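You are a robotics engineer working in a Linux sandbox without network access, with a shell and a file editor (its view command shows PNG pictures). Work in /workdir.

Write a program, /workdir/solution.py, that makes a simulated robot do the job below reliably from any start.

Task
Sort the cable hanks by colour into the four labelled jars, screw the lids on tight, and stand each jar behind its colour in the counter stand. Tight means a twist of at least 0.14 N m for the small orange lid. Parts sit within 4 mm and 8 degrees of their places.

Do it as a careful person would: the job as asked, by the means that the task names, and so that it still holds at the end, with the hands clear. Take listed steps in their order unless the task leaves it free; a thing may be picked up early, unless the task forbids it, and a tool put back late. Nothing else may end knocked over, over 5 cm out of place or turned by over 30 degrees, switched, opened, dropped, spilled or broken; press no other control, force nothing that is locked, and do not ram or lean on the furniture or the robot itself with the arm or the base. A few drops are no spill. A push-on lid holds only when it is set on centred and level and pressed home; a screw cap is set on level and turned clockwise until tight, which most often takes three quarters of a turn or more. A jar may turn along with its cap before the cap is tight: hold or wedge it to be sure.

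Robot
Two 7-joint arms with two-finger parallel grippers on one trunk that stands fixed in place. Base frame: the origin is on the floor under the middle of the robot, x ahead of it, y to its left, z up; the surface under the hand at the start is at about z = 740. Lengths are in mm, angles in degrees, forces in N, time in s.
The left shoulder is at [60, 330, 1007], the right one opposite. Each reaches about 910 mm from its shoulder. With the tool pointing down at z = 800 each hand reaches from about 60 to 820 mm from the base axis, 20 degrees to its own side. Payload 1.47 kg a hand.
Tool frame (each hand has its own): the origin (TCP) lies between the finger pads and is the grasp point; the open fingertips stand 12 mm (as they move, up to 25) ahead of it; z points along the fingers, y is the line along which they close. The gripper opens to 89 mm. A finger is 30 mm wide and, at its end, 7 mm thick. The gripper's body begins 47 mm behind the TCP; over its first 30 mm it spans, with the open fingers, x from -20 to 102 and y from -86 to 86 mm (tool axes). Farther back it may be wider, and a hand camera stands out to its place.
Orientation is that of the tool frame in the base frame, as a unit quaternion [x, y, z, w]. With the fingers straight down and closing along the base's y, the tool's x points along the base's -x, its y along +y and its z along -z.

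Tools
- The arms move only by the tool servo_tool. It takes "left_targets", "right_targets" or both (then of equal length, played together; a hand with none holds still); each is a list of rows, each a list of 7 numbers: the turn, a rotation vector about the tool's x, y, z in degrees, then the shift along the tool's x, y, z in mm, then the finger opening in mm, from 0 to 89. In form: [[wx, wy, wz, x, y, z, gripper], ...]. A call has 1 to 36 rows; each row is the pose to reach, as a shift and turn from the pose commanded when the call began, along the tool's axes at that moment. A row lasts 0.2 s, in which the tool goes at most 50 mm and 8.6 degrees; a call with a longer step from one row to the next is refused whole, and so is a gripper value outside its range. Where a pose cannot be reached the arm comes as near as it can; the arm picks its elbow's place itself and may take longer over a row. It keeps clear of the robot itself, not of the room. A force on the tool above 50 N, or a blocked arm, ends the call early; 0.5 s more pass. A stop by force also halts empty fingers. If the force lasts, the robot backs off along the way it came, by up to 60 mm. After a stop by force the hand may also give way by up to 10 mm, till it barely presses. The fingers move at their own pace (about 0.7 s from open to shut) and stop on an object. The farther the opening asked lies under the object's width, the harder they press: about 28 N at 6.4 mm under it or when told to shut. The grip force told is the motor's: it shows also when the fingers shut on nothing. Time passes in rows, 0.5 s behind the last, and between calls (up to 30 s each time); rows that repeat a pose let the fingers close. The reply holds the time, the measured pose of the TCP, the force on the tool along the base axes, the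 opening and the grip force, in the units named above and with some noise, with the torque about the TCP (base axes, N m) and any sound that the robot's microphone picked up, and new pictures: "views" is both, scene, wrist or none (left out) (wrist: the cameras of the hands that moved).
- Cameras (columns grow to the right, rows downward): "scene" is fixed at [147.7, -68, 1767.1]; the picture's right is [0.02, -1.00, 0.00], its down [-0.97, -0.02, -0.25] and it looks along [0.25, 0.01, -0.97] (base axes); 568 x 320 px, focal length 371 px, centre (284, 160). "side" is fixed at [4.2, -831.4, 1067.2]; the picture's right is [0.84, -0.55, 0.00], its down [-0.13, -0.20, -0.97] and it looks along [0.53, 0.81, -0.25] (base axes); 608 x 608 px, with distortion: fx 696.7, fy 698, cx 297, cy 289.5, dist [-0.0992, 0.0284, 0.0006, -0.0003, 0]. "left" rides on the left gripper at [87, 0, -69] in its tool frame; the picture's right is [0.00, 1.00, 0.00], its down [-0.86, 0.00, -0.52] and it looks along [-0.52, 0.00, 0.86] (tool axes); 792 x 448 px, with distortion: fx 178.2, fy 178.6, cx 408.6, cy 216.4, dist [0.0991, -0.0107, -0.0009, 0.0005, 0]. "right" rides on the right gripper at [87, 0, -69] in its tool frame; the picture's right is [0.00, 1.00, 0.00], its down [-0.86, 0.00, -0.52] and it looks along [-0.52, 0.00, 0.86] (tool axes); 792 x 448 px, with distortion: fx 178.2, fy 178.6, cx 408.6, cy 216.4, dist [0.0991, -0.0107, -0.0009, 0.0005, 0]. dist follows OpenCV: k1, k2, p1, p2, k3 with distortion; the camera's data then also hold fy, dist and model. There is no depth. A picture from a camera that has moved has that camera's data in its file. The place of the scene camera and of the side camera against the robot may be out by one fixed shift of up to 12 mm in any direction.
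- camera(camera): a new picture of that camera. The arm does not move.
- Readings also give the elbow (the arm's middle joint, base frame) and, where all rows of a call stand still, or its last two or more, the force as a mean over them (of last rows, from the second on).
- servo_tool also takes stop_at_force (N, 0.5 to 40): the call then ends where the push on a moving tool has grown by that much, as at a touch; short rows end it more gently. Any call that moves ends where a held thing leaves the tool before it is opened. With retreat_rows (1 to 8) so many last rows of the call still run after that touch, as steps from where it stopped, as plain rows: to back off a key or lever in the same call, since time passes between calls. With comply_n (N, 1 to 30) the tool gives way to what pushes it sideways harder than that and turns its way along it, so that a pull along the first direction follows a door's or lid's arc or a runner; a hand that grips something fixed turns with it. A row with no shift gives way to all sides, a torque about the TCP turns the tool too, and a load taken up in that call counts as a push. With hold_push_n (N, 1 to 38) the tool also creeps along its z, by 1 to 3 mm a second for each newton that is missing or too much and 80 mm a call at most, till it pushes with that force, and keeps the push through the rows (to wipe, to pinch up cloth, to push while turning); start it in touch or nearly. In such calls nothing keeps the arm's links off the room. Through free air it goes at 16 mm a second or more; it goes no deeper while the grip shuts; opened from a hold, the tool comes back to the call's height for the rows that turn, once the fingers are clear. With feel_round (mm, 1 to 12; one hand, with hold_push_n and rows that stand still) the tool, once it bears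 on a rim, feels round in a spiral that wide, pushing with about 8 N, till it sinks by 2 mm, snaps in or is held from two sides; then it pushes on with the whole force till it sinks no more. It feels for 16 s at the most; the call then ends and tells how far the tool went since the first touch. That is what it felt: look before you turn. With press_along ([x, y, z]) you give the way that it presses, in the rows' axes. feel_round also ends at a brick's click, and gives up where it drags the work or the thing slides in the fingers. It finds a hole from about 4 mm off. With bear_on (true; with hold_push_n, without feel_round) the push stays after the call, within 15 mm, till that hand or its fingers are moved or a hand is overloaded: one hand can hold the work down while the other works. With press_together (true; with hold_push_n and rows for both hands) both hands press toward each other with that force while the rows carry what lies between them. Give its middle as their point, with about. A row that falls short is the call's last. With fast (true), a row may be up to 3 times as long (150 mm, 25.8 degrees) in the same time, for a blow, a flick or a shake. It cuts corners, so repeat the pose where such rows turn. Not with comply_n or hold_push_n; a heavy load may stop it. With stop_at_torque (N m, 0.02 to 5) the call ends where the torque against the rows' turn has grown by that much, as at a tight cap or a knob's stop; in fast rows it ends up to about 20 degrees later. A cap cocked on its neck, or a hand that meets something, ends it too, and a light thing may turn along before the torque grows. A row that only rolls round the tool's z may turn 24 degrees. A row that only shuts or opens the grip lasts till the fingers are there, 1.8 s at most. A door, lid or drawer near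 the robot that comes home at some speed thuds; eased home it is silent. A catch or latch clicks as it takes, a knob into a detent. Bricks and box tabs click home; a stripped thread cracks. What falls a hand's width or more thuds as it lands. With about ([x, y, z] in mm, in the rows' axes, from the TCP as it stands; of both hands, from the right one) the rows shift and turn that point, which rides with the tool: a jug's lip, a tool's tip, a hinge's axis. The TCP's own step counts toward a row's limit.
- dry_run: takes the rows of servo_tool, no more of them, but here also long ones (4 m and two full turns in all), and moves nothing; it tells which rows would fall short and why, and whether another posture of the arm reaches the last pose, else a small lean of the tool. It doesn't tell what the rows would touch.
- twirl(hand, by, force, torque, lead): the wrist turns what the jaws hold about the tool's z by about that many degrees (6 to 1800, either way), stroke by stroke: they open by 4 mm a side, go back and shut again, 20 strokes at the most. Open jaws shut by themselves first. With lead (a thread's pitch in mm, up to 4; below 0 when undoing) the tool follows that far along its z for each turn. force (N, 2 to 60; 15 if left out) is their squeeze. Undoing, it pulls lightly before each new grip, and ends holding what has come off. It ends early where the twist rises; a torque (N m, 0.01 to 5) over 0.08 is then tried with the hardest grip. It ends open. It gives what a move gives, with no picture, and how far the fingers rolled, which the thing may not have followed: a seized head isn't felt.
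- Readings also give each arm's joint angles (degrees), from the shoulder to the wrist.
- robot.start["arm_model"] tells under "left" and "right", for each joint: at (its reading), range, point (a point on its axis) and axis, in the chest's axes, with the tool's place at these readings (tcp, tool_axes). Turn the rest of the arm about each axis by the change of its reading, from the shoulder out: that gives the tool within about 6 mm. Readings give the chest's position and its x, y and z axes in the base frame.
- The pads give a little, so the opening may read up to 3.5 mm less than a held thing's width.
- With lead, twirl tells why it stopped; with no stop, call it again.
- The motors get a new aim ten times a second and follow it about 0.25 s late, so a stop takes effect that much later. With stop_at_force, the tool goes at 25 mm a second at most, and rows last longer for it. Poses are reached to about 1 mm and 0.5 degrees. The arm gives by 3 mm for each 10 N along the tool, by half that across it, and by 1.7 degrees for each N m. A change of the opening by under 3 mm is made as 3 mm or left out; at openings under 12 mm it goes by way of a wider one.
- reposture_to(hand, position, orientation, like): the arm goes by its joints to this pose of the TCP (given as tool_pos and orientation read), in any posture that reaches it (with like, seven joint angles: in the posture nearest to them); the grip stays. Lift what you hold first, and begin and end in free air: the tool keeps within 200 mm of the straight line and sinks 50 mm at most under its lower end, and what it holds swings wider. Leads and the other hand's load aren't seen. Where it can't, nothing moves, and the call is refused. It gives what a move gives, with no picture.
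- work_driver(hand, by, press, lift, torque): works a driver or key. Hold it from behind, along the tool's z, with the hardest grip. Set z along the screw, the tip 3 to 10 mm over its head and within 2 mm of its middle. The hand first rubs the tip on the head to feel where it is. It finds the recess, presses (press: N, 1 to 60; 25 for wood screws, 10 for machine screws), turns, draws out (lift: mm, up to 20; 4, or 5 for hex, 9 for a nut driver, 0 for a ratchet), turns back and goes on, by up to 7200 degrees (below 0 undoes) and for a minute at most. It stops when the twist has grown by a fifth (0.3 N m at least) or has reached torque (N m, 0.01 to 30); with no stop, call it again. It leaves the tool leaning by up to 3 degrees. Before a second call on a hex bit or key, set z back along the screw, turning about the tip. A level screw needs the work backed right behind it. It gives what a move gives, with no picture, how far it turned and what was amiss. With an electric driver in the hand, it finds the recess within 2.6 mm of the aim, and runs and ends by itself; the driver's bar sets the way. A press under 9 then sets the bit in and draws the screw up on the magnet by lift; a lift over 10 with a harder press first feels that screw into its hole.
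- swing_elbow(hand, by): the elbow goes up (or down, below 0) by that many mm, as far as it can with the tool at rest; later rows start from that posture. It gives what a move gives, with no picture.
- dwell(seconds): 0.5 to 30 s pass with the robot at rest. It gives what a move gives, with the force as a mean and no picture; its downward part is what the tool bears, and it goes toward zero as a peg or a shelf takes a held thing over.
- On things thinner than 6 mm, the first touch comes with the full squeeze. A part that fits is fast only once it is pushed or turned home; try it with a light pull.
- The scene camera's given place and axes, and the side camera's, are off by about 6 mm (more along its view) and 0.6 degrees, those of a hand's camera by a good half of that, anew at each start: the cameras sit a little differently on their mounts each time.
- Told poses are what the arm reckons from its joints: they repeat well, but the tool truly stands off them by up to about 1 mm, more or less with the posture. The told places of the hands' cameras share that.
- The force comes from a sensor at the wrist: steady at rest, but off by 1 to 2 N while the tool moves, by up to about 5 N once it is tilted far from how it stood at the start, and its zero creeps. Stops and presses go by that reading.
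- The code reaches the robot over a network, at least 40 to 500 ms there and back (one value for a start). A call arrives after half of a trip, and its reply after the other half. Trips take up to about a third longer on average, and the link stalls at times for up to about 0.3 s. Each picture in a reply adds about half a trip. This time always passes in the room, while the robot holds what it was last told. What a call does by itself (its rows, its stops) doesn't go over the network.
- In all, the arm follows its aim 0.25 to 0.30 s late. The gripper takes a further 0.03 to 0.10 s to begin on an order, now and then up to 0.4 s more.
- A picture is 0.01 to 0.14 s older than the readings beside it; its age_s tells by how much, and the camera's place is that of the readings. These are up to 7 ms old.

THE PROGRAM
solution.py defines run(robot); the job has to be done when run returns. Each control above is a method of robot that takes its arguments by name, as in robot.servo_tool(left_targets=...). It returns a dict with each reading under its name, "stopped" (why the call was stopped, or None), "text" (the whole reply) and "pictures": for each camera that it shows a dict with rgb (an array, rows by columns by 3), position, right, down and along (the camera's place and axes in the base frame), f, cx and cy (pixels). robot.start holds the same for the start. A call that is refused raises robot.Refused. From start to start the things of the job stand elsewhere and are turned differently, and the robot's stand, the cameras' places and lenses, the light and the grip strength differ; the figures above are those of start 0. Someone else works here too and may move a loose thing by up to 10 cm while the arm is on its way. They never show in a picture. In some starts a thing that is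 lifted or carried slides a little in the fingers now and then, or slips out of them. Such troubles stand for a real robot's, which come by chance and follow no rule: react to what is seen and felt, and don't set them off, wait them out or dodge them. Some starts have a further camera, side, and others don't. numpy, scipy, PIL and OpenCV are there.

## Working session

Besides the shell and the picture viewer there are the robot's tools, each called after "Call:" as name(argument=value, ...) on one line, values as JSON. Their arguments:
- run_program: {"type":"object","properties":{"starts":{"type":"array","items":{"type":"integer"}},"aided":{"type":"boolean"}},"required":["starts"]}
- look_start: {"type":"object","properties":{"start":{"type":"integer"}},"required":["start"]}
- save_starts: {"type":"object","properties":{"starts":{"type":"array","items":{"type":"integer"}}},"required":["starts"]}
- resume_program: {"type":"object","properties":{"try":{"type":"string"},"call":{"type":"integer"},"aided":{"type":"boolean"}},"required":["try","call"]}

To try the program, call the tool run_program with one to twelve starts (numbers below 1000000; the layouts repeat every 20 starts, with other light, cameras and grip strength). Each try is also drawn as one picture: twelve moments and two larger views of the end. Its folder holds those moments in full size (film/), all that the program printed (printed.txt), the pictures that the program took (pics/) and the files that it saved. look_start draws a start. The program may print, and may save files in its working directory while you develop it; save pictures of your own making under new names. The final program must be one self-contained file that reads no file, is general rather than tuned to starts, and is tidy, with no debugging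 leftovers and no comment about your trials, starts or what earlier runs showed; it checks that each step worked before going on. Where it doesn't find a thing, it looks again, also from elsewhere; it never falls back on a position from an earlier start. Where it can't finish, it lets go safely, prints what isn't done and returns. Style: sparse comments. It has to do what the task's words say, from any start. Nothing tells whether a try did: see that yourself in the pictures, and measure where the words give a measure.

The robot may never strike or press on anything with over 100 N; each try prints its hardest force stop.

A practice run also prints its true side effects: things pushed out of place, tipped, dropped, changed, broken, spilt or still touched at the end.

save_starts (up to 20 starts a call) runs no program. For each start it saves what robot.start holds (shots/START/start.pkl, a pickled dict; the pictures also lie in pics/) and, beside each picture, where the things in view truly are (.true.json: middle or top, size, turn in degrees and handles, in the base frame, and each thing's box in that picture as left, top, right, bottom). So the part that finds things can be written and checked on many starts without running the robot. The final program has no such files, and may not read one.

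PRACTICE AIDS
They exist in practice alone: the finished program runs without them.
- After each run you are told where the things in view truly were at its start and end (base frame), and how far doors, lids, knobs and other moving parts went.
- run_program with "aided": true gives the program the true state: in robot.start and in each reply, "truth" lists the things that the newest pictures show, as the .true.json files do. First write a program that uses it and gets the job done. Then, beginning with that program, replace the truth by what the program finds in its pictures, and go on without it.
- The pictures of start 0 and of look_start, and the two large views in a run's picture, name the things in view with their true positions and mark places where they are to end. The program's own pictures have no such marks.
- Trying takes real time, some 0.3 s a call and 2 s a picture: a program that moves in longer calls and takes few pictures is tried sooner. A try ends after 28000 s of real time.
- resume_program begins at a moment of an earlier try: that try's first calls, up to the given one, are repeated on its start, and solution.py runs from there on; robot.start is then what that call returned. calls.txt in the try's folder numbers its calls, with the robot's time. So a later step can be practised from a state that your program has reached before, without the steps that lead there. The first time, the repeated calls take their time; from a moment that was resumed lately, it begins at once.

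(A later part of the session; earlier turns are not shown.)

```bash
cd /workdir && sed -n 300,600p src/p3.py
```

```text
        if not lids:
            raise Trouble('a lid is missing')
        first, turn = grid(np.arange(-180, 180, 20), (-60, 0, 60)).T
        over = [make_pose(jar.xy - back * unit(first + turn), self.LID_CARRY, first + turn) for back in (72, 0)]
        for lid in lids:
            take, cost = self.lid_grasp(lid, first), length(lid[:2] - jar.xy) / 150 + self.variety(len(first))
            goals = np.stack([take, at_height(take, self.LID_CARRY), *over], 1)
            plans += [(*arm.plan(goals, 78, but=lid, cost=cost), arm, lid) for arm in self.arms]
        score, _, path, arm, lid = max(plans, key=lambda plan: plan[0])
        if not np.isfinite(score):
            return self.free_lid(lids[self.setbacks % len(lids)])
        if not self.pick_lid(arm, lid, path[:4]):
            return
        if not arm.load.thing.level:
            return self.lay_lid(arm)
        arm.go(*path[4:6])
        self.eyes.see_jar(arm, jar)
        pose = self.level_load(arm, make_pose(jar.xy, *path[-1, 2:]), LID_HEIGHT)
        pose[2] += JAR_RIM
        self.insert(arm, pose, JAR_RIM, 8, 1.2)
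        self.let_go(arm, 72)
        jar.lid, jar.turned = lifted(jar.xy, JAR_RIM + 8), 0.0

    def free_lid(self, lid):
        """Fetches a lid that lies awkwardly into the open, if need be with leaning fingers."""
        heading, tilt = grid(np.arange(-180, 180, 20), (-30, -15, 0, 15, 30)).T
        try:
            arm, _, path = self.choose(self.lid_grasp(lid, heading, tilt)[:, None], 78, but=lid, cost=abs(tilt) / 20)
        except OutOfReach:
            return self.make_room(lid[:2])
        if self.pick_lid(arm, lid, path):
            self.lay_lid(arm)

    def lay_lid(self, arm):
        """Lays the held lid flat in the open. An upturned one is then righted by two quarter turns."""
        lid, origin = arm.load.thing, arm.load.origin
        spots = self.open_spots(origin)
        spots = spots[length(spots - origin[:2]) > 40][:20]
        if lid.upturned:
            spots = np.vstack([spots, self.open_spots(origin, grid(np.arange(-200, 1, 40), (480 * arm.side,)))])
        rank, heading = grid(range(len(spots)), np.arange(-180, 180, 20)).T
        spots = spots[rank.astype(int)]
        tops = lifted(spots, self.world.floor(spots) + LID_HEIGHT)

        def holding(height, tilt, corner):
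            pose = make_pose(spots, self.world.floor(spots) + height, heading, tilt)
            pose[:, :3] -= tool_axes(pose) @ (corner, 0, 16)
            return pose

        goals = [self.lid_grasp(tops, heading, origin[4])]
        if lid.upturned:
            for corner, before, after in ((10.5, LID_HEIGHT / 2, LID_RADIUS), (-10.5, LID_RADIUS, LID_HEIGHT / 2)):
                goals += [holding(*stage, corner) for stage in ((before, -35), (48, -35), (48, 55), (after, 55))]
        _, best, path = self.choose(np.stack(goals, 1), 70, [arm], rank / 15, height=self.LID_CARRY)
        arm.go(*path[:3], at_height(path[3], path[3, 2] + 25))
        for down, grip, up, over in path[3:-1].reshape(-1, 4, 5):
            self.set_down(arm, down, 68)
            arm.go(grip)
            self.close_on(arm, LID_WIDTHS, Load(lid, grip))
            arm.go(up, over, step=20)
        self.set_down(arm, path[-1], 74)
        self.world.lids.append(tops[best])
        arm.rest()

    def pick_lid(self, arm, lid, path):
        """Takes a lid and tells whether it did. One that lies off the planned place is only noted there."""
        arm.go(*path[:-1], at_height(path[-1], path[-1, 2] + 32), opening=78)
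        seen = self.eyes.see_lid(arm, lid)
        if length(seen.top[:2] - lid[:2]) > 9:
            lid[:2] = seen.top[:2]
            return False
        self.grasp(arm, self.lid_grasp(seen.top, *path[-1, 3:]), LID_WIDTHS, seen)
        self.world.lids = [other for other in self.world.lids if other is not lid]
        return True

    def hold_jar(self, holder, jar):
        """Grips a jar from the side where it stands. Gives the hand's heading."""
        score, *_, heading = self.best_hold(jar, holder, jar.xy[None])
        if not np.isfinite(score):
            raise OutOfReach(f'the {holder.name} hand cannot hold the {jar.colour} jar')
        path = holder.routes(self.hold_goals(jar.xy, heading)[None])[0]
        holder.go(*path[:4], opening=80)
        self.eyes.see_jar(holder, jar)
        _, above, pose = self.hold_goals(jar.xy, path[-1, 3])
        holder.go(above, at_height(pose, JAR_RIM + 50))
        holder.lower(pose, 4)
        if not 48 < holder.fingers(0) < 58:
            raise Trouble(f'the fingers did not close on the {jar.colour} jar')
        return heading

    def tighten(self, jar, holder):
        """One hand holds the jar while the other screws its lid down, or takes off a lid that sits badly."""
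        arm, heading = holder.other, self.hold_jar(holder, jar) + self.STROKE / 2
        arm.go(*arm.routes([[make_pose(jar.xy, JAR_RIM + 35, heading)]], TRAVEL + 20)[0], opening=72)
        lid, heading = self.eyes.see_lid(arm, lifted(jar.xy, jar.lid[2])), arm.pose[3]
        if jar.turned > 90 or lid.level and lid.top[2] < JAR_RIM + 11 and self.setbacks < 3:
            self.screw(arm, jar, make_pose(lid.top[:2], self.SCREW_HEIGHT, heading))
            arm.fingers(76)
        else:
            self.grasp(arm, self.lid_grasp(lid.top, heading), LID_WIDTHS, lid)
            jar.lid = None
        arm.rest()
        holder.fingers(80)
        holder.rest()
        if arm.load:
            self.lay_lid(arm)

    def level_load(self, arm, pose, height):
        """Measures how the load with a lid on top sits in the fingers.

        Gives the pose that holds it upright over the place of the given pose, with its bottom at a height of zero.
        """
        aim, pose = pose[:2].copy(), pose.copy()
        for _ in range(3):
            arm.go(pose)
            lid = self.eyes.see_lid(arm, arm.pose[:3] + (0, 0, 6 if height > LID_HEIGHT else -6))
            lean = np.degrees(lid.axis[:2] @ unit(pose[3]))
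            if abs(lean) < 2.5:
                break
            pose[4] += lean
        pose[:3] = arm.pose[:3] + lifted(aim, height) - lid.top
        return pose

    def insert(self, arm, pose, edge, depth, stride):
        """Lowers the load into place from the pose in which it would rest on an edge.

        Where it catches, the torque tells on which side, and the next try is a stride toward that side.
        """
        pose, above, sunk, last = pose.copy(), pose[2] + 4, pose[2] - 0.7 * depth, np.zeros(2)
        arm.lower(at_height(pose, above), 2)
        for _ in range(12):
            arm.settle(at_height(pose, above))
            idle = arm.feel()
            arm.go(at_height(pose, pose[2] - depth - 6), touch=3, step=3)
            if arm.pose[2] > sunk:
                force, torque = arm.feel(hold_push_n=5, press_along=(-arm.rotation[2]).tolist()) - idle
            if arm.pose[2] <= sunk:
                arm.go(at_height(arm.pose, pose[2] - depth - 6), touch=3, step=3)
                return
            side = unit(bearing((edge - arm.pose[2]) * force[:2] + 1000 * np.array([-torque[1], torque[0]])))
            if side @ last < -0.3:
                stride *= 0.7
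            pose[:2], last = pose[:2] + stride * side, side
            arm.go(at_height(arm.pose, above))
        raise Trouble(f'what the {arm.name} hand holds does not go into its place')

    def screw(self, arm, jar, start):
        """Turns the lid stroke by stroke until it binds, then by small steps until the twist shows it tight."""
        binding, torque = False, 0.0
        for _ in range(11):
            arm.fingers(69)
            arm.servo([[0, 0, part * (arm.pose[3] - start[3]) / 4, 0, 0, 0, 69] for part in range(1, 5)])
            arm.go(start)
            idle = arm.read('ft_torque')[2]
            if not LID_WIDTHS[0] < arm.fingers(0) < LID_WIDTHS[1]:
                raise Trouble(f'the fingers did not close on the lid of the {jar.colour} jar')
            binding = binding or self.twist(arm, self.STROKE, 0.8, stop_at_torque=0.1)
            for _ in range(15 * bool(binding)):
                if torque >= self.TIGHT or start[3] - arm.pose[3] > self.STROKE + 5:
                    break
                self.twist(arm, 3, 0)
                torque = min(arm.read('ft_torque')[2], arm.feel()[1, 2]) - idle
            binding = binding and not 0 < abs(torque) < 0.06
            jar.turned += start[3] - arm.pose[3]
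            if torque >= self.TIGHT:
                break
        else:
            raise Trouble(f'the lid of the {jar.colour} jar does not tighten')
        if jar.turned < 180:
            self.twist(arm, arm.pose[3] - start[3], 0)
            jar.turned = 0.0
            raise Trouble(f'the lid of the {jar.colour} jar binds too early')
        jar.tight, jar.lid = True, lifted(jar.xy, CAPPED_TOP)

    def twist(self, arm, angle, push, **options):
        """Turns the lid clockwise, following its thread."""
        angles = np.linspace(0, angle, int(abs(angle) / 9.5) + 2)[1:]
        return arm.servo([[0, 0, a, 0, 0, push + self.THREAD_PITCH * a / 360, 0] for a in angles], **options)

    def open_spots(self, place, offsets=MAT_SPOTS):
        """Free spots for the thing at this place; roomy ones near the middle come first."""
        world, spots = self.world, self.world.at(offsets)
        room = world.clearance(lifted(spots, MAT), world.posts(place) + (0, 0, 20, 0))
        order = np.argsort(0.2 * np.abs(offsets[:, 1]) + 0.1 * length(spots - place[:2]) - np.minimum(room, 70))
        return spots[order[room[order] > JAR_RADIUS + 14]]

    def make_room(self, place):
        """Shifts the jar nearest to a place that no hand gets at, to an open spot toward the middle."""
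        movable = [jar for jar in self.world.standing() if not jar.placed and (jar.tight or jar.lid is None)]
        if not movable:
            raise OutOfReach(f'no arm has a clear way to {place.round()}')
        jar = min(movable, key=lambda jar: length(jar.xy - place))
        spots = self.open_spots(jar.xy)
        for spot in spots[length(spots - place) > length(jar.xy - place) + 50][:12:2]:
            with suppress(OutOfReach):
                return self.shift_jar(jar, spot)
        raise OutOfReach(f'the {jar.colour} jar cannot be moved out of the way')

    def lane(self, jar, target, lift):
        """A waypoint and a lift that take a jar to the target clear of the other things."""
        world = self.world
        vias = np.vstack([(jar.xy + target) / 2, world.at(grid(np.arange(-250, 1, 15), np.arange(-300, 301, 15)))])
        part = np.linspace(0, 1, 25)[:, None, None]
        track = np.concatenate([jar.xy + part * (vias - jar.xy), target + part * (vias - target)])
        posts = world.posts(jar.xy)
        for height in (lift, max(lift, self.OVER_STAND)):
            tall = posts[posts[:, 3] > MAT + height - 3]
            room = (length(track[:, :, None] - tall[:, :2]) - tall[:, 2]).min(2) - LID_RADIUS
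            if height < STAND_TOP - MAT:
                room = np.minimum(room, world.clearance(lifted(track, MAT), []) - LID_RADIUS)
            need = min(14, room[[0, 25]].min() - 1)
            cost = np.where(room.min(0) > need, length(vias - jar.xy) + length(vias - target), np.inf)
            if np.isfinite(cost.min()):
                return vias[np.argmin(cost)], height
        return vias[0], PLACED_TOP - MAT + 12

    def fetch_jar(self, jar, target, lift):
        """Takes a jar from above and carries it low to the target. Gives the arm."""
        grip = JAR_RIM - 18 if jar.lid is None else max(jar.lid[2] - 6, JAR_RIM - 3)
        via, height = self.lane(jar, target, lift)
        first, turn, tilt = grid(np.arange(-180, 180, 20), (-60, -30, 0, 30, 60), (0, 15, 30)).T
        stops = [(jar.xy, JAR_RIM + 70 - grip, 0), (jar.xy, 0, 0), (jar.xy, height, 0), (via, height, 0.5),
                 (target, height, 1), (target, lift, 1), (target, 0, 1)]
        goals = [make_pose(xy, grip + up, first + part * turn, tilt) for xy, up, part in stops]
        goals = np.stack([looking_down(jar.xy, first, tilt), *goals], 1)
        arm, _, path = self.choose(goals, 72, but=jar.xy, cost=tilt / 40)
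        arm.go(*path[:4], opening=76)
        self.eyes.see_jar(arm, jar)
        path[4:7, :2] = jar.xy
        arm.go(path[4])
        self.grasp(arm, path[5], (48, 62), jar)
        arm.go(*path[6:-1], step=25)
        return arm

    def shift_jar(self, jar, spot):
        self.set_jar_down(self.fetch_jar(jar, spot, 6))

    def return_jar(self, arm):
        jar, origin = arm.load.thing, arm.load.origin
        jar.xy = arm.pose[:2]
        via, height = self.lane(jar, origin[:2], self.OVER_STAND)
        first, last = at_height(np.array([arm.pose, origin]), origin[2] + height)
        arm.go(first, make_pose(via, *(first + last)[2:] / 2), last, step=25)
        self.set_jar_down(arm)

    def set_jar_down(self, arm):
        arm.load.thing.xy = arm.pose[:2]
        self.set_down(arm, arm.load.origin, 76)
        arm.rest()

    def stand_jar(self):
        world = self.world
        waiting = sorted((jar for jar in world.standing() if not jar.placed),
                         key=lambda jar: length(world.offset(jar.xy) - world.holes[jar.colour]))
        jar = waiting[self.setbacks // 2 % len(waiting)]
        hole = world.at(world.holes[jar.colour])
        try:
            arm = self.fetch_jar(jar, hole, self.OVER_STAND)
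        except OutOfReach:
            return self.make_room(jar.xy)
        pose = self.level_load(arm, make_pose(hole, *arm.pose[2:]), CAPPED_TOP - MAT)
        pose[2] += STAND_TOP
        self.insert(arm, pose, STAND_TOP, STAND_TOP - STAND_FLOOR, -2.0)
        self.let_go(arm, 72)
        jar.xy, jar.lid, jar.placed = hole, lifted(hole, PLACED_TOP), True
        with suppress(FellShort):
            arm.go(at_height(arm.pose, TRAVEL), step=30)


def run(robot):
    job = Job(robot)
    try:
        job.run()
    except Trouble as trouble:
        print(f'Stopped: {trouble}.')
    job.finish()
    job.report()
```

```bash
cd /workdir && sed -n 385,425p runs/021_start332/log.txt | cut -c1-220; echo; sed -n 700,725p runs/021_start375/log.txt | cut -c1-220; ls runs/021_start332 | head -50; cat sheet.py
```

```text
257 t495.5 bring_lid/insert/go r [517.9 -14.6 898.6 160.0 0.1] q [33 20 2 102 -1 58 -125] F [-0.2 0.0 0.5] T [-0.02 0.00 0.01] w 58.5 ["stopped in row 1 (right hand): the force on the tool changed by as much as was asked
258 t496.6 bring_lid/let_go/fingers r [517.8 -14.7 898.2 160.0 0.1] q [33 20 2 102 -1 58 -125] F [-0.2 0.1 -0.5] T [-0.06 -0.01 0.01] w 71.0 
      > green labelled jar [520.0 -5.0 819.0] yaw -41.0 tilt 3 rel [1 10 79]
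      > green cable hank [520.0 -12.0 809.0] yaw -21.0 tilt 166 rel [-1 4 89]
      > green cable hank [527.0 7.0 810.0] yaw -103.0 tilt 4 rel [-1 24 88]
      > small orange lid [519.0 -9.0 889.0] yaw -172.0 tilt 3 rel [1 6 9]
259 t498.0 cap_jar/rest/go r [516.8 -15.1 1038.4 160.0 -0.2] q [32 15 4 86 -1 78 -125] F [-0.4 -0.4 0.1] T [0.04 -0.06 0.01] w 71.8 
      > green labelled jar [521.0 1.0 818.0] yaw -41.0 tilt 0 rel [2 16 220]
      > green cable hank [521.0 -5.0 808.0] yaw -23.0 tilt 167 rel [0 10 230]
      > green cable hank [528.0 14.0 808.0] yaw -104.0 tilt 1 rel [0 30 231]
      > small orange lid [521.0 1.0 888.0] yaw -172.0 tilt 0 rel [2 16 150]
260 t501.1 cap_jar/rest/unwind r [428.0 -404.1 1038.8 -0.0 0.1] q [-2 -20 -8 125 -3 75 -9] F [0.0 0.2 0.2] T [-0.04 0.00 0.00] w 71.8 
   HOLD 0.6s green left
261 t505.6 tighten/hold_jar/go l [465.6 -30.9 1003.0 17.1 15.0] q [26 8 22 104 -19 63 73] F [-0.2 -0.3 -0.5] T [0.05 -0.04 0.01] w 80.3 
262 t0.0 PIC hold_jar-see_jar l
PRINT Setback: the green jar has moved.
263 t506.5 withdraw/rest/go l [466.0 -30.6 1037.3 17.1 15.0] q [26 7 23 100 -18 68 71] F [0.0 -0.2 -0.6] T [0.04 -0.01 0.01] w 80.3 
264 t509.5 withdraw/rest/unwind l [428.1 576.7 1037.7 -0.0 0.2] q [-5 -8 -27 113 -3 74 -31] F [-0.3 -0.5 -0.5] T [0.08 -0.03 0.00] w 80.3 
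265 t514.2 survey/sweep/go l [537.6 235.8 1021.4 123.9 0.2] q [10 2 1 106 -0 72 135] F [-0.5 -0.1 -0.5] T [0.01 -0.06 -0.01] w 80.3 
266 t0.0 PIC survey-sweep l
267 t517.5 survey/sweep/go l [538.8 235.7 1023.0 33.8 -0.3] q [9 2 3 105 -0 73 45] F [-0.2 -0.2 -0.8] T [0.04 -0.02 -0.01] w 80.3 
268 t0.0 PIC survey-sweep l
269 t520.6 survey/sweep/go l [538.4 236.0 1023.0 -56.3 0.5] q [8 1 4 106 0 72 -45] F [-0.4 -0.3 -0.7] T [0.05 -0.06 0.00] w 80.3 
270 t0.0 PIC survey-sweep l
271 t523.8 survey/sweep/go l [537.9 235.9 1023.4 -145.9 -0.1] q [6 2 5 106 -0 72 -135] F [-0.4 -0.4 -0.7] T [0.06 -0.04 0.00] w 80.3 
272 t0.0 PIC survey-sweep l
273 t524.7 choose/rest/go l [537.4 236.3 1037.6 -145.8 -0.0] q [6 1 5 104 -0 75 -134] F [-0.5 -0.4 -0.7] T [0.07 -0.07 -0.01] w 80.3 
274 t527.7 choose/rest/unwind l [427.9 576.4 1038.3 0.1 0.1] q [-8 -8 -24 113 -3 74 -31] F [-0.4 -0.5 -0.7] T [0.08 -0.05 0.00] w 80.3 
275 t533.1 survey/sweep/go r [538.9 -64.1 1023.1 163.8 0.1] q [22 14 8 90 -2 76 -134] F [-0.2 -0.2 -0.1] T [0.01 -0.03 0.01] w 71.8 
276 t0.0 PIC survey-sweep r
277 t536.4 survey/sweep/go r [538.3 -63.9 1023.8 74.2 0.2] q [28 14 1 91 -0 76 -45] F [-0.2 0.0 -0.1] T [-0.02 -0.02 0.01] w 71.8 
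278 t0.0 PIC survey-sweep r
279 t539.8 survey/sweep/go r [537.9 -63.3 1022.6 -15.7 0.0] q [34 14 -6 90 1 76 44] F [-0.2 -0.2 -0.2] T [0.01 -0.03 0.01] w 71.8 
280 t0.0 PIC survey-sweep r
281 t543.1 survey/sweep/go r [537.6 -64.8 1022.8 -106.2 -0.3] q [44 14 -17 91 4 75 132] F [-0.2 0.2 0.0] T [-0.05 -0.02 0.01] w 71.8 
282 t0.0 PIC survey-sweep r
   STOCK 4.4s mounts [1.5 -0.2 -2.5 -0.1 -0.3 0.4] [1.2 -0.2 -0.4 -0.0 0.0 0.5] [69 65 65] [59 59 58]
   STAND [648.2 85.9] -0.05 {'white': np.float64(114.0), 'pink': np.float64(38.0), 'green': np.float64(-38.0), 'blue': np.float64(-114.0)}
   JARS white[571.8 -108.5][-0.2 0.5]L891 pink[562.0 296.2][-1.0 1.2] green[521.4 0.8][0.4 -0.2]L895 blue[517.6 185.6][-0.4 0.6]
   LIDS [-0.9 0.6 0.4] [0.5 0.2 -0.2]
   HANKS 0

494 t887.1 choose/rest/go l [548.4 24.6 1036.8 -90.2 0.2] q [26 20 7 80 -2 80 -57] F [-0.6 -0.2 -0.1] T [0.03 -0.07 -0.01] w 71.8 
495 t889.2 choose/rest/unwind l [329.7 476.6 1037.7 -0.0 0.0] q [-6 -36 -17 136 -10 79 -18] F [0.1 0.0 0.5] T [-0.02 0.02 0.00] w 72.6 
496 t893.7 stand_jar/fetch_jar/go r [358.9 35.1 1003.2 40.1 -0.1] q [27 -1 23 112 0 69 10] F [0.2 0.1 0.6] T [0.00 0.01 -0.01] w 75.6 
497 t0.0 PIC fetch_jar-see_jar r
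PRINT Setback: the blue jar has moved.
498 t894.6 withdraw/rest/go r [358.7 33.7 1037.7 40.0 -0.1] q [27 -2 23 107 1 75 10] F [-0.2 0.0 0.1] T [0.00 -0.05 0.01] w 75.6 
499 t896.3 withdraw/rest/unwind r [329.1 -504.8 1037.9 -0.2 0.1] q [-8 -34 -20 134 -11 78 -22] F [0.5 0.0 0.2] T [0.01 0.08 -0.01] w 75.6 
500 t900.5 survey/sweep/go l [437.6 136.4 1022.2 108.0 -0.0] q [-9 -12 33 119 7 72 129] F [-0.5 0.1 0.2] T [-0.03 -0.07 -0.02] w 72.6 
501 t0.0 PIC survey-sweep l
502 t903.8 survey/sweep/go l [437.4 136.5 1023.0 17.6 0.3] q [1 -12 24 119 5 72 41] F [-0.3 -0.2 0.6] T [0.01 -0.04 0.00] w 72.6 
503 t0.0 PIC survey-sweep l
504 t907.0 survey/sweep/go l [437.0 136.1 1022.8 -72.0 -0.1] q [10 -11 16 119 3 72 -48] F [-0.3 -0.4 -0.1] T [0.05 -0.04 0.01] w 72.6 
505 t0.0 PIC survey-sweep l
506 t910.3 survey/sweep/go l [437.4 136.6 1022.9 -162.6 -0.1] q [18 -11 9 119 2 72 -137] F [-0.5 -0.2 0.5] T [0.01 -0.06 -0.02] w 72.6 
507 t0.0 PIC survey-sweep l
508 t911.2 choose/rest/go l [437.4 136.6 1037.9 -162.4 -0.1] q [18 -11 9 117 2 74 -137] F [0.1 -0.3 0.2] T [0.02 0.01 -0.01] w 72.6 
509 t914.4 choose/rest/unwind l [330.2 476.7 1038.1 -0.1 0.0] q [-6 -36 -17 136 -10 79 -18] F [0.1 -0.1 0.5] T [0.00 0.02 -0.02] w 72.6 
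510 t918.6 survey/sweep/go r [437.6 -163.6 1024.0 -111.3 -0.2] q [-10 -15 30 121 8 72 128] F [-0.1 -0.2 0.2] T [0.04 -0.03 0.00] w 75.6 
511 t0.0 PIC survey-sweep r
512 t921.9 survey/sweep/go r [438.7 -165.2 1022.8 -21.0 -0.2] q [1 -13 21 121 5 72 40] F [0.5 -0.2 0.4] T [0.03 0.05 0.00] w 75.6 
513 t0.0 PIC survey-sweep r
514 t925.1 survey/sweep/go r [437.6 -163.5 1023.2 68.7 -0.1] q [10 -13 12 121 3 72 -47] F [-0.2 0.1 0.3] T [-0.01 -0.04 0.00] w 75.6 
515 t0.0 PIC survey-sweep r
516 t928.4 survey/sweep/go r [437.9 -163.8 1023.1 158.7 0.2] q [19 -12 4 121 1 72 -136] F [0.0 0.1 0.7] T [0.00 -0.01 -0.01] w 75.6 
517 t0.0 PIC survey-sweep r
   STOCK 4.8s mounts [-0.9 1.4 4.7 0.1 -0.4 0.2] [-1.5 -1.0 10.4 -0.3 0.1 0.1] [92 87 84] [82 82 80]
006_survey-sweep_left.pkl
008_survey-sweep_left.pkl
010_survey-sweep_left.pkl
012_survey-sweep_left.pkl
016_survey-sweep_right.pkl
018_survey-sweep_right.pkl
020_survey-sweep_right.pkl
022_survey-sweep_right.pkl
024_take_hank-see_hank_right.pkl
030_put_hank-see_jar_right.pkl
036_take_hank-see_hank_right.pkl
042_put_hank-see_jar_right.pkl
048_take_hank-see_hank_right.pkl
054_put_hank-see_jar_right.pkl
060_take_hank-see_hank_right.pkl
066_put_hank-see_jar_right.pkl
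074_take_hank-see_hank_left.pkl
080_put_hank-see_jar_left.pkl
086_take_hank-see_hank_left.pkl
092_put_hank-see_jar_left.pkl
098_take_hank-see_hank_left.pkl
104_put_hank-see_jar_left.pkl
110_take_hank-see_hank_left.pkl
116_put_hank-see_jar_left.pkl
122_survey-sweep_left.pkl
124_survey-sweep_left.pkl
126_survey-sweep_left.pkl
128_survey-sweep_left.pkl
132_survey-sweep_right.pkl
134_survey-sweep_right.pkl
136_survey-sweep_right.pkl
138_survey-sweep_right.pkl
142_pick_lid-see_lid_right.pkl
147_bring_lid-see_jar_right.pkl
149_level_load-see_lid_right.pkl
160_hold_jar-see_jar_left.pkl
165_tighten-see_lid_right.pkl
206_pick_lid-see_lid_right.pkl
210_pick_lid-see_lid_left.pkl
214_survey-sweep_left.pkl
216_survey-sweep_left.pkl
218_survey-sweep_left.pkl
220_survey-sweep_left.pkl
224_survey-sweep_right.pkl
226_survey-sweep_right.pkl
228_survey-sweep_right.pkl
230_survey-sweep_right.pkl
234_pick_lid-see_lid_right.pkl
239_bring_lid-see_jar_right.pkl
241_level_load-see_lid_right.pkl
import sys,pickle,numpy as np,cv2
from common import save
def sheet(files,name,cols=2,k=1):
    ims=[]
    for f in files:
        d=pickle.load(open(f,'rb')); im=d['pic']['rgb'].copy()
        cv2.putText(im,f.split('runs/')[-1],(4,14),0,.45,(255,255,0))
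        ims.append(im)
    while len(ims)%cols: ims.append(ims[0]*0)
    save(np.vstack([np.hstack(ims[i:i+cols]) for i in range(0,len(ims),cols)]),name,k)
if __name__=='__main__': sheet(sys.argv[2:],sys.argv[1])
```

```bash
cd /workdir && cat src/dbg.py; cat mk.sh; cat ev.sh
```

```text
# ---- development hooks
import pickle as _pk, time as _tm, traceback as _tb, builtins as _bi
_LOG = open('log.txt', 'w')
def log(*a): _bi.print(*a, file=_LOG, flush=True)
def print(*a): log('PRINT', *a); _bi.print(*a)
def _f(v, n=0): return '[' + ' '.join(f'{x:.{n}f}' for x in np.ravel(v)) + ']'
class _Limit(Exception): pass
_LIMIT = 2400
_n = [0]; _prev = {}; _T = [[]]
def _who(k=3):
    return '/'.join([f.name for f in _tb.extract_stack()[:-2] if f.name[0] not in '_<' and f.name not in ('run', 'run_path', 'persist', 'servo', 'call', 'look', 'main')][-k:])
def _track(T, arm):
    _T[0] = T
    for t in T:
        old = _prev.get(t['name'], [])
        if old and min(np.linalg.norm(np.array(t['centre']) - o['centre']) + abs(t['tilt'] - o['tilt']) / 2 for o in old) > 1.9:
            rel = (np.array(t['centre']) - arm.read('tool_pos')) @ arm.rotation
            log('      >', t['name'], _f(t['centre'], 1), 'yaw', t['yaw'], 'tilt', t['tilt'], 'rel', _f(rel))
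    for nme in {t['name'] for t in T}:
        new = [t for t in T if t['name'] == nme]
        _prev[nme] = new + [o for o in _prev.get(nme, []) if min(np.linalg.norm(np.array(t['centre']) - o['centre']) for t in new) > 3][:max(0, (4 if 'lid' in nme else 2 if 'hank' in nme else 1) - len(new))]
_call = Rig.call
_FAULTS = {}  # FAULTS
_rng = [None]
def _inject(rig, k):
    arm = [a for a in rig.arms if a.name + '_targets' in k][0]; rows = np.array(k[arm.name + '_targets'])
    if not arm.load or len(k) > 1 or len(rows) < 5 or length(rows[-1, 3:6] @ arm.rotation[:2].T) < 40: return k
    kind = {Hank: 'hank', Jar: 'jar', Lid: 'lid'}[type(arm.load.thing)]
    left, chance = _FAULTS.get(kind, (0, 0))
    if left < 1 or _rng[0].random() > chance: return k
    _FAULTS[kind] = (left - 1, chance); i = int(_rng[0].integers(0, len(rows) - 3))
    rows = rows[:i + 3]; rows[i:, 6] = min(89, arm.read('gripper_width') + 10)
    log('INJECT', kind, i); _call(rig, 'servo_tool', **{arm.name + '_targets': rows.tolist()})
    if arm.pose[2] < TRAVEL - 5 and kind == 'jar': _call(rig, 'servo_tool', **{arm.name + '_targets': [[0, 0, 0, 0, 0, -z, 80] for z in (0, 20, 40, 60)]})
    return {arm.name + '_targets': [[0, 0, 0, 0, 0, 0, 0]]}
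def _dcall(self, name, **k):
    _n[0] += 1
    if _FAULTS and name == 'servo_tool': k = _inject(self, k)
    try: out = _call(self, name, **k)
    except Trouble as e: log('REFUSED', e); raise
    r = self.state
    if r['time'] > _LIMIT: log('TIME LIMIT'); raise _Limit()
    arm = [a for a in self.arms if a.name + '_targets' in k or k.get('hand') == a.name][0]
    extra = [l[:170] for l in r['text'].split('\n') if not l.startswith(('time', 'left_', 'right_', 'chest', 'left joints', 'right joints', 'hardest', 'stops so far'))]
    log(f"{_n[0]} t{r['time']:.1f}", _who(), arm.name[0], _f(arm.pose, 1), 'q', _f(arm.read('joint angles')), 'F', _f(arm.read('force'), 1), 'T', _f(arm.read('ft_torque'), 2), 'w', arm.read('gripper_width'), extra or '')
    _track(r.get('truth', []), arm)
    return out
Rig.call = _dcall
class _Robot:
    def __init__(s, robot): s.real = robot; s.last = None
    def __getattr__(s, k): return getattr(s.real, k)
    def camera(s, camera):
        _n[0] += 1; s.last = s.real.camera(camera=camera); return s.last
_shoot = Eyes.shoot
def _dshoot(self, arm):
    out = _shoot(self, arm); r = self.rig.robot.last; tag = _who(2).replace('/', '-')
    st = {k: v for k, v in self.rig.state.items() if k not in ('pictures', 'text', 'arm_model', 'truth')}
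    _pk.dump(dict(pic=dict(out[1]), truth=r.get('truth'), state=st, cam=arm.name, tag=tag, load=bool(arm.load), mount=self.mounts[arm], grey=self.greys[arm]), open(f'{_n[0]:03d}_{tag}_{arm.name}.pkl', 'wb'))
    log(f"{_n[0]} t{r.get('time', 0):.1f} PIC", tag, arm.name[0]); _track(r.get('truth', []), arm)
    return out
Eyes.shoot = _dshoot
def _near(word, p):
    ts = [t for k, v in _prev.items() if word in k for t in v]
    return min(ts, key=lambda t: length(np.array(t['centre'])[:len(p)] - p)) if ts else dict(centre=[0, 0, 0], yaw=0, tilt=0, name='none')
def _stock(w):
    log('   STAND', _f(w.stand, 1), f'{w.angle:.2f}', {c: h[1] for c, h in w.holes.items()})
    log('   JARS', *[c + ' MISSING' if j.xy is None else c + _f(j.xy, 1) + ('' if not _prev else ('' if c in _near('jar', j.xy)['name'] else '!!') + _f(j.xy - _near('jar', j.xy)['centre'][:2], 1)) + ('' if j.lid is None else f'L{j.lid[2]:.0f}') + 'P' * bool(j.placed) for c, j in w.jars.items()])
    log('   LIDS', *[_f(l - _near('lid', l)['centre'] - (0, 0, 8 * bool(_prev)), 1) for l in w.lids])
    log('   HANKS', len(w.hanks), *[h.colour[0] + ('' if not _prev or h.colour in _near('hank', h.xy)['name'] else '!!') + _f(h.xy - _near('hank', h.xy)['centre'][:2], 1) + '%.0f' % (wrap(2 * (h.heading - _near('hank', h.xy)['yaw'])) / 2) for h in w.hanks])
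def _wrap(cls, name, after):
    old = getattr(cls, name)
    def _new(self, *a, **k):
        t0 = _tm.process_time(); out = old(self, *a, **k); after(self, out, _tm.process_time() - t0, *a, **k); return out
    setattr(cls, name, _new)
_wrap(Eyes, 'take_stock', lambda s, o, dt, shots: (log(f'   STOCK {dt:.1f}s mounts', *[_f(m, 1) for m in s.mounts.values()], *[_f(g) for g in s.greys.values()]), _stock(s.world)))
_wrap(Eyes, 'see_hank', lambda s, o, dt, arm, h: log('   SEE hank', _f(h.xy, 1), f'{h.heading:.0f}', 'err', _f(h.xy - _near('hank', h.xy)['centre'][:2], 1), '%.1f' % (wrap(2 * (h.heading - _near('hank', h.xy)['yaw'])) / 2)))
_wrap(Eyes, 'see_lid', lambda s, o, dt, arm, *a, **k: log('   SEE lid', _f(o.top, 1), 'axis', _f(np.degrees(o.axis[:2]), 1), 'UPTURNED' * bool(o.upturned), 'err', _f(o.top - 8 * o.axis - _near('lid', o.top)['centre'], 1), 'true tilt', _near('lid', o.top)['tilt']))
_wrap(Eyes, 'see_jar', lambda s, o, dt, arm, j: log('   SEE jar', j.colour, _f(j.xy, 1), 'err', _f(j.xy - _near('jar', j.xy)['centre'][:2], 1)))
_wrap(Job, 'prepare_hold', lambda s, o, dt, *a: log(f'   HOLD {dt:.1f}s', o[0].colour, o[1].name))
_wrap(Job, 'screw', lambda s, o, dt, arm, jar, *a: log('   SCREWED', jar.colour, round(jar.turned), _near('lid', jar.lid)['centre']))
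_pick = Job.pick_lid
def _dpick(self, arm, lid, path):
    if not _pick(self, arm, lid, path): log('   OFF'); return False
    left, chance = _FAULTS.get('flip', (0, 0))
    if left and _rng[0].random() < chance and not arm.load.thing.upturned:
        _FAULTS['flip'] = (left - 1, chance); log('INJECT flip'); arm.load.thing.upturned = True
    return True
Job.pick_lid = _dpick
_wrap(Job, 'lay_lid', lambda s, o, dt, arm: log('   LAID', _f(s.world.lids[-1]), _near('lid', s.world.lids[-1])['centre'], _near('lid', s.world.lids[-1])['tilt']))
_run = run
def run(robot):
    _rng[0] = np.random.default_rng(int(robot.start['pictures']['left']['rgb'].sum()))
    st = dict(robot.start); _pk.dump(st, open('start.pkl', 'wb'))
    for t in st.get('truth', []): _prev.setdefault(t['name'], []).append(t)
    try: _run(_Robot(robot))
    except _Limit: print('time limit')
    except Exception: log(_tb.format_exc()); raise
    log('END cpu', round(_tm.process_time()))
#!/bin/bash
cd /workdir
if [ "$1" = final ]; then cat src/p1.py src/p2.py src/p3.py > solution.py; else cat src/p1.py src/p2.py src/p3.py src/dbg.py > solution.py; fi
if [ -n "$2" ]; then sed -i "s/^_FAULTS = {}  # FAULTS/_FAULTS = $2/" solution.py; fi
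python3 -m py_compile solution.py && wc -l solution.py
#!/bin/bash
# events of a batch
for d in runs/$1_start*; do echo "== $d"; awk '/INJECT/{inj=1; print; next} /held thing left|w 0.0 *$/ && !/withdraw|rest/{ if(!seen){print substr($0,1,75); seen=1; show=3; next} } /^      >/{ if(show>0 && /lid/){print substr($0,1,70); show--}; next} /PRINT/{print; seen=0; next} /LAID|UPTURNED|OFF|confirm.*PIC|PIC.*confirm|Error/{print substr($0,1,110)} /PIC/{show=0}' $d/log.txt; done
```

```bash
cd /workdir && grep -n "^23[3-9] \|^24[0-9] \|^25[0-9] " runs/021_start332/log.txt | head -3; awk '/^233 /{p=1} /^259 /{p=0} p' runs/021_start332/log.txt | sed 's/ q \[[^]]*\]//' | cut -c1-190
```

```text
346:233 t468.2 bring_lid/pick_lid/go r [467.0 -140.1 803.3 160.1 0.0] q [26 12 -1 133 0 36 -136] F [0.0 0.2 0.0] T [-0.05 -0.01 0.00] w 78.8 
347:234 t0.0 PIC pick_lid-see_lid r
349:235 t469.3 pick_lid/grasp/go r [465.3 -139.9 802.0 160.0 0.0] q [26 12 -1 133 0 35 -135] F [-0.1 0.0 0.2] T [-0.01 -0.02 0.00] w 78.8 
233 t468.2 bring_lid/pick_lid/go r [467.0 -140.1 803.3 160.1 0.0] F [0.0 0.2 0.0] T [-0.05 -0.01 0.00] w 78.8 
234 t0.0 PIC pick_lid-see_lid r
   SEE lid [466.5 -139.6 762.6] axis [0.2 0.0]  err [0.5 0.4 -1.4] true tilt 0
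235 t469.3 pick_lid/grasp/go r [465.3 -139.9 802.0 160.0 0.0] F [-0.1 0.0 0.2] T [-0.01 -0.02 0.00] w 78.8 
236 t471.3 grasp/lower/go r [466.6 -139.5 769.5 160.0 0.0] F [-0.2 0.1 0.3] T [-0.03 -0.02 0.00] w 78.8 
237 t472.4 grasp/close_on/fingers r [466.6 -139.5 769.5 160.0 0.0] F [-0.1 0.1 -0.1] T [-0.03 -0.02 0.00] w 58.8 
238 t474.8 cap_jar/bring_lid/go r [586.7 -39.3 945.7 160.1 0.0] F [0.1 0.0 -0.4] T [-0.01 0.02 0.00] w 58.5 
      > small orange lid [586.0 -39.0 935.0] yaw -171.0 tilt 0 rel [1 0 11]
239 t0.0 PIC bring_lid-see_jar r
   SEE jar green [518.8 -13.9] err [0.8 1.1]
240 t475.9 bring_lid/level_load/go r [518.0 -14.1 945.8 160.0 -0.0] F [-0.1 0.0 -0.2] T [-0.04 0.01 -0.01] w 58.5 
      > small orange lid [518.0 -14.0 935.0] yaw -171.0 tilt 0 rel [0 0 11]
241 t0.0 PIC level_load-see_lid r
   SEE lid [519.3 -13.8 939.5] axis [0.1 0.3]  err [1.3 0.2 -3.5] true tilt 0
242 t478.1 insert/lower/go r [518.0 -13.8 914.6 160.0 0.2] F [-0.2 0.1 0.0] T [-0.03 -0.03 -0.01] w 58.5 
      > small orange lid [518.0 -14.0 903.0] yaw -171.0 tilt 0 rel [-0 -0 12]
243 t478.9 insert/settle/go r [518.0 -13.8 914.9 160.0 -0.3] F [-0.1 0.0 0.0] T [-0.03 0.00 0.00] w 58.5 
244 t479.7 insert/settle/go r [517.5 -15.1 913.5 160.0 0.2] F [-0.1 -0.1 0.0] T [0.00 -0.02 0.00] w 58.5 
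245 t480.9 bring_lid/insert/feel r [517.5 -15.1 913.5 160.0 0.2] F [-0.1 0.0 -0.1] T [-0.01 -0.01 0.00] w 58.5 
246 t482.5 bring_lid/insert/go r [517.7 -13.9 906.7 160.1 0.1] F [-0.4 -0.1 0.6] T [-0.01 -0.05 0.00] w 58.5 ["stopped in row 5 (right hand): the force on the tool changed by as much as was 
      > small orange lid [518.0 -14.0 896.0] yaw -171.0 tilt 0 rel [-0 0 11]
247 t483.7 bring_lid/insert/feel r [517.7 -14.3 906.5 160.0 -0.2] F [-0.4 -0.3 6.1] T [-0.21 -0.03 -0.01] w 58.5 
248 t484.5 bring_lid/insert/go r [516.7 -14.5 910.8 160.1 0.2] F [-0.3 0.2 -0.5] T [-0.04 -0.04 0.00] w 58.5 
      > small orange lid [517.0 -14.0 900.0] yaw -171.0 tilt 0 rel [-0 1 11]
249 t485.3 insert/settle/go r [518.0 -15.2 914.2 160.0 -0.2] F [-0.1 0.1 -0.1] T [-0.03 -0.01 0.01] w 58.5 
      > small orange lid [518.0 -15.0 903.0] yaw -171.0 tilt 0 rel [0 0 11]
250 t486.6 bring_lid/insert/feel r [518.0 -15.2 914.5 160.0 -0.2] F [-0.1 0.2 -0.2] T [-0.04 -0.02 0.00] w 58.5 
251 t488.2 bring_lid/insert/go r [517.4 -14.9 906.9 160.0 0.0] F [0.1 0.0 0.9] T [-0.01 -0.04 -0.01] w 58.5 ["stopped in row 6 (right hand): the force on the tool changed by as much as was a
      > small orange lid [517.0 -15.0 896.0] yaw -171.0 tilt 0 rel [0 -0 11]
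252 t489.5 bring_lid/insert/feel r [518.3 -14.6 906.7 160.0 -0.0] F [-0.5 0.2 4.1] T [0.10 -0.04 0.01] w 58.5 
      > small orange lid [518.0 -14.0 896.0] yaw -171.0 tilt 1 rel [0 0 11]
253 t490.3 bring_lid/insert/go r [517.4 -15.8 911.0 160.1 0.1] F [-0.1 0.2 0.1] T [-0.05 -0.02 0.00] w 58.5 
      > small orange lid [517.0 -16.0 900.0] yaw -171.0 tilt 0 rel [0 -0 11]
254 t491.1 insert/settle/go r [518.1 -14.4 914.2 160.1 0.1] F [-0.1 0.1 -0.1] T [-0.04 -0.01 0.01] w 58.5 
      > small orange lid [518.0 -14.0 903.0] yaw -171.0 tilt 0 rel [0 0 11]
255 t492.4 bring_lid/insert/feel r [518.2 -14.5 914.1 160.0 0.1] F [-0.1 0.1 -0.2] T [-0.03 -0.01 0.00] w 58.5 
256 t494.4 bring_lid/insert/go r [517.8 -14.7 898.6 160.0 0.1] F [-0.1 -0.1 0.6] T [-0.02 0.00 0.01] w 58.5 ["stopped in row 6 (right hand): the force on the tool changed by as much as was a
      > green cable hank [524.0 -3.0 808.0] yaw -101.0 tilt 0 rel [-2 13 91]
      > small orange lid [518.0 -15.0 888.0] yaw -171.0 tilt 0 rel [-0 -0 11]
257 t495.5 bring_lid/insert/go r [517.9 -14.6 898.6 160.0 0.1] F [-0.2 0.0 0.5] T [-0.02 0.00 0.01] w 58.5 ["stopped in row 1 (right hand): the force on the tool changed by as much as was as
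258 t496.6 bring_lid/let_go/fingers r [517.8 -14.7 898.2 160.0 0.1] F [-0.2 0.1 -0.5] T [-0.06 -0.01 0.01] w 71.0 
      > green labelled jar [520.0 -5.0 819.0] yaw -41.0 tilt 3 rel [1 10 79]
      > green cable hank [520.0 -12.0 809.0] yaw -21.0 tilt 166 rel [-1 4 89]
      > green cable hank [527.0 7.0 810.0] yaw -103.0 tilt 4 rel [-1 24 88]
      > small orange lid [519.0 -9.0 889.0] yaw -172.0 tilt 3 rel [1 6 9]
```

```bash
cd /workdir && python3 sheet.py s1 runs/021_start375/497_*.pkl runs/021_start332/239_*.pkl runs/021_start332/241_*.pkl runs/021_start332/262_*.pkl; sed -n 726,735p runs/021_start375/log.txt | cut -c1-200; grep -n "blue" runs/021_start375/log.txt | tail -22 | cut -c1-200
```

```text
   STAND [547.7 -13.7] 0.17 {'white': np.float64(114.0), 'pink': np.float64(38.0), 'green': np.float64(-38.0), 'blue': np.float64(-114.0)}
   JARS white[442.1 -262.4][0.1 2.6]L891 pink[549.7 24.7][0.7 0.7]L895P green[547.7 -52.1][0.7 0.9]L895P blue[417.5 83.6][-0.5 -0.4]L894
   LIDS
   HANKS 0
518 t936.2 stand_jar/fetch_jar/go r [455.8 18.1 1002.8 119.7 0.1] q [28 10 15 99 -3 71 -76] F [0.1 -0.1 0.2] T [0.03 -0.01 -0.01] w 75.6 
519 t0.0 PIC fetch_jar-see_jar r
   SEE jar blue [419.0 84.2] err [1.0 0.2]
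520 t937.5 stand_jar/fetch_jar/go r [418.7 83.5 957.1 120.2 -0.1] q [33 16 18 99 -5 66 -67] F [-0.1 0.1 0.5] T [0.00 -0.03 -0.01] w 75.6 
521 t938.5 fetch_jar/grasp/go r [419.1 84.4 920.0 120.2 -0.0] q [34 18 18 102 -6 60 -67] F [-0.1 0.0 0.3] T [0.01 -0.03 -0.01] w 75.6 
522 t940.5 grasp/lower/go r [419.0 83.9 888.3 120.1 0.2] q [34 20 17 106 -7 55 -66] F [0.1 -0.1 0.5] T [0.02 0.00 0.00] w 75.6 
460:   SEE jar blue [419.0 83.9] err [1.0 -0.1]
464:      > blue cable hank [420.0 97.0 808.0] yaw 99.0 tilt 177 rel [-6 -13 4]
503:   SCREWED blue 444 [419.0, 84.0, 883.0]
627:   STAND [547.6 -13.6] 0.17 {'white': np.float64(114.0), 'pink': np.float64(38.0), 'green': np.float64(-38.0), 'blue': np.float64(-114.0)}
628:   JARS white[442.3 -262.7][0.3 2.3]L890 pink[482.2 178.9][-1.8 -0.1]L891 green[418.6 -113.9][0.6 1.1]L891 blue[417.5 83.0][-0.5 -1.0]L894
704:PRINT Setback: the blue jar has moved.
726:   STAND [547.7 -13.7] 0.17 {'white': np.float64(114.0), 'pink': np.float64(38.0), 'green': np.float64(-38.0), 'blue': np.float64(-114.0)}
727:   JARS white[442.1 -262.4][0.1 2.6]L891 pink[549.7 24.7][0.7 0.7]L895P green[547.7 -52.1][0.7 0.9]L895P blue[417.5 83.6][-0.5 -0.4]L894
732:   SEE jar blue [419.0 84.2] err [1.0 0.2]
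738:      > blue labelled jar [548.0 -127.0 868.0] yaw -45.0 tilt 0 rel [0 -1 71]
739:      > blue cable hank [556.0 -117.0 858.0] yaw 69.0 tilt 177 rel [10 7 81]
740:      > blue cable hank [549.0 -132.0 857.0] yaw -122.0 tilt 9 rel [-5 0 82]
746:      > blue labelled jar [546.0 -128.0 856.0] yaw -45.0 tilt 1 rel [0 -0 71]
747:      > blue cable hank [554.0 -118.0 846.0] yaw 70.0 tilt 176 rel [10 8 80]
748:      > blue cable hank [547.0 -132.0 845.0] yaw -122.0 tilt 9 rel [-4 1 82]
751:      > blue cable hank [555.0 -117.0 846.0] yaw 69.0 tilt 177 rel [10 8 81]
755:      > blue labelled jar [547.0 -127.0 826.0] yaw -45.0 tilt 0 rel [0 -1 70]
756:      > blue cable hank [556.0 -117.0 816.0] yaw 69.0 tilt 177 rel [10 8 80]
757:      > blue cable hank [549.0 -131.0 815.0] yaw -123.0 tilt 9 rel [-4 1 81]
761:      > blue cable hank [548.0 -132.0 815.0] yaw -123.0 tilt 8 rel [-5 0 81]
814:   STAND [547.7 -13.7] 0.17 {'white': np.float64(114.0), 'pink': np.float64(38.0), 'green': np.float64(-38.0), 'blue': np.float64(-114.0)}
815:   JARS white[546.3 101.1][-0.7 1.1]L896P pink[549.6 24.6][0.6 0.6]L895P green[547.4 -52.1][0.4 0.9]L895P blue[547.3 -127.2][0.3 0.8]L895P
```

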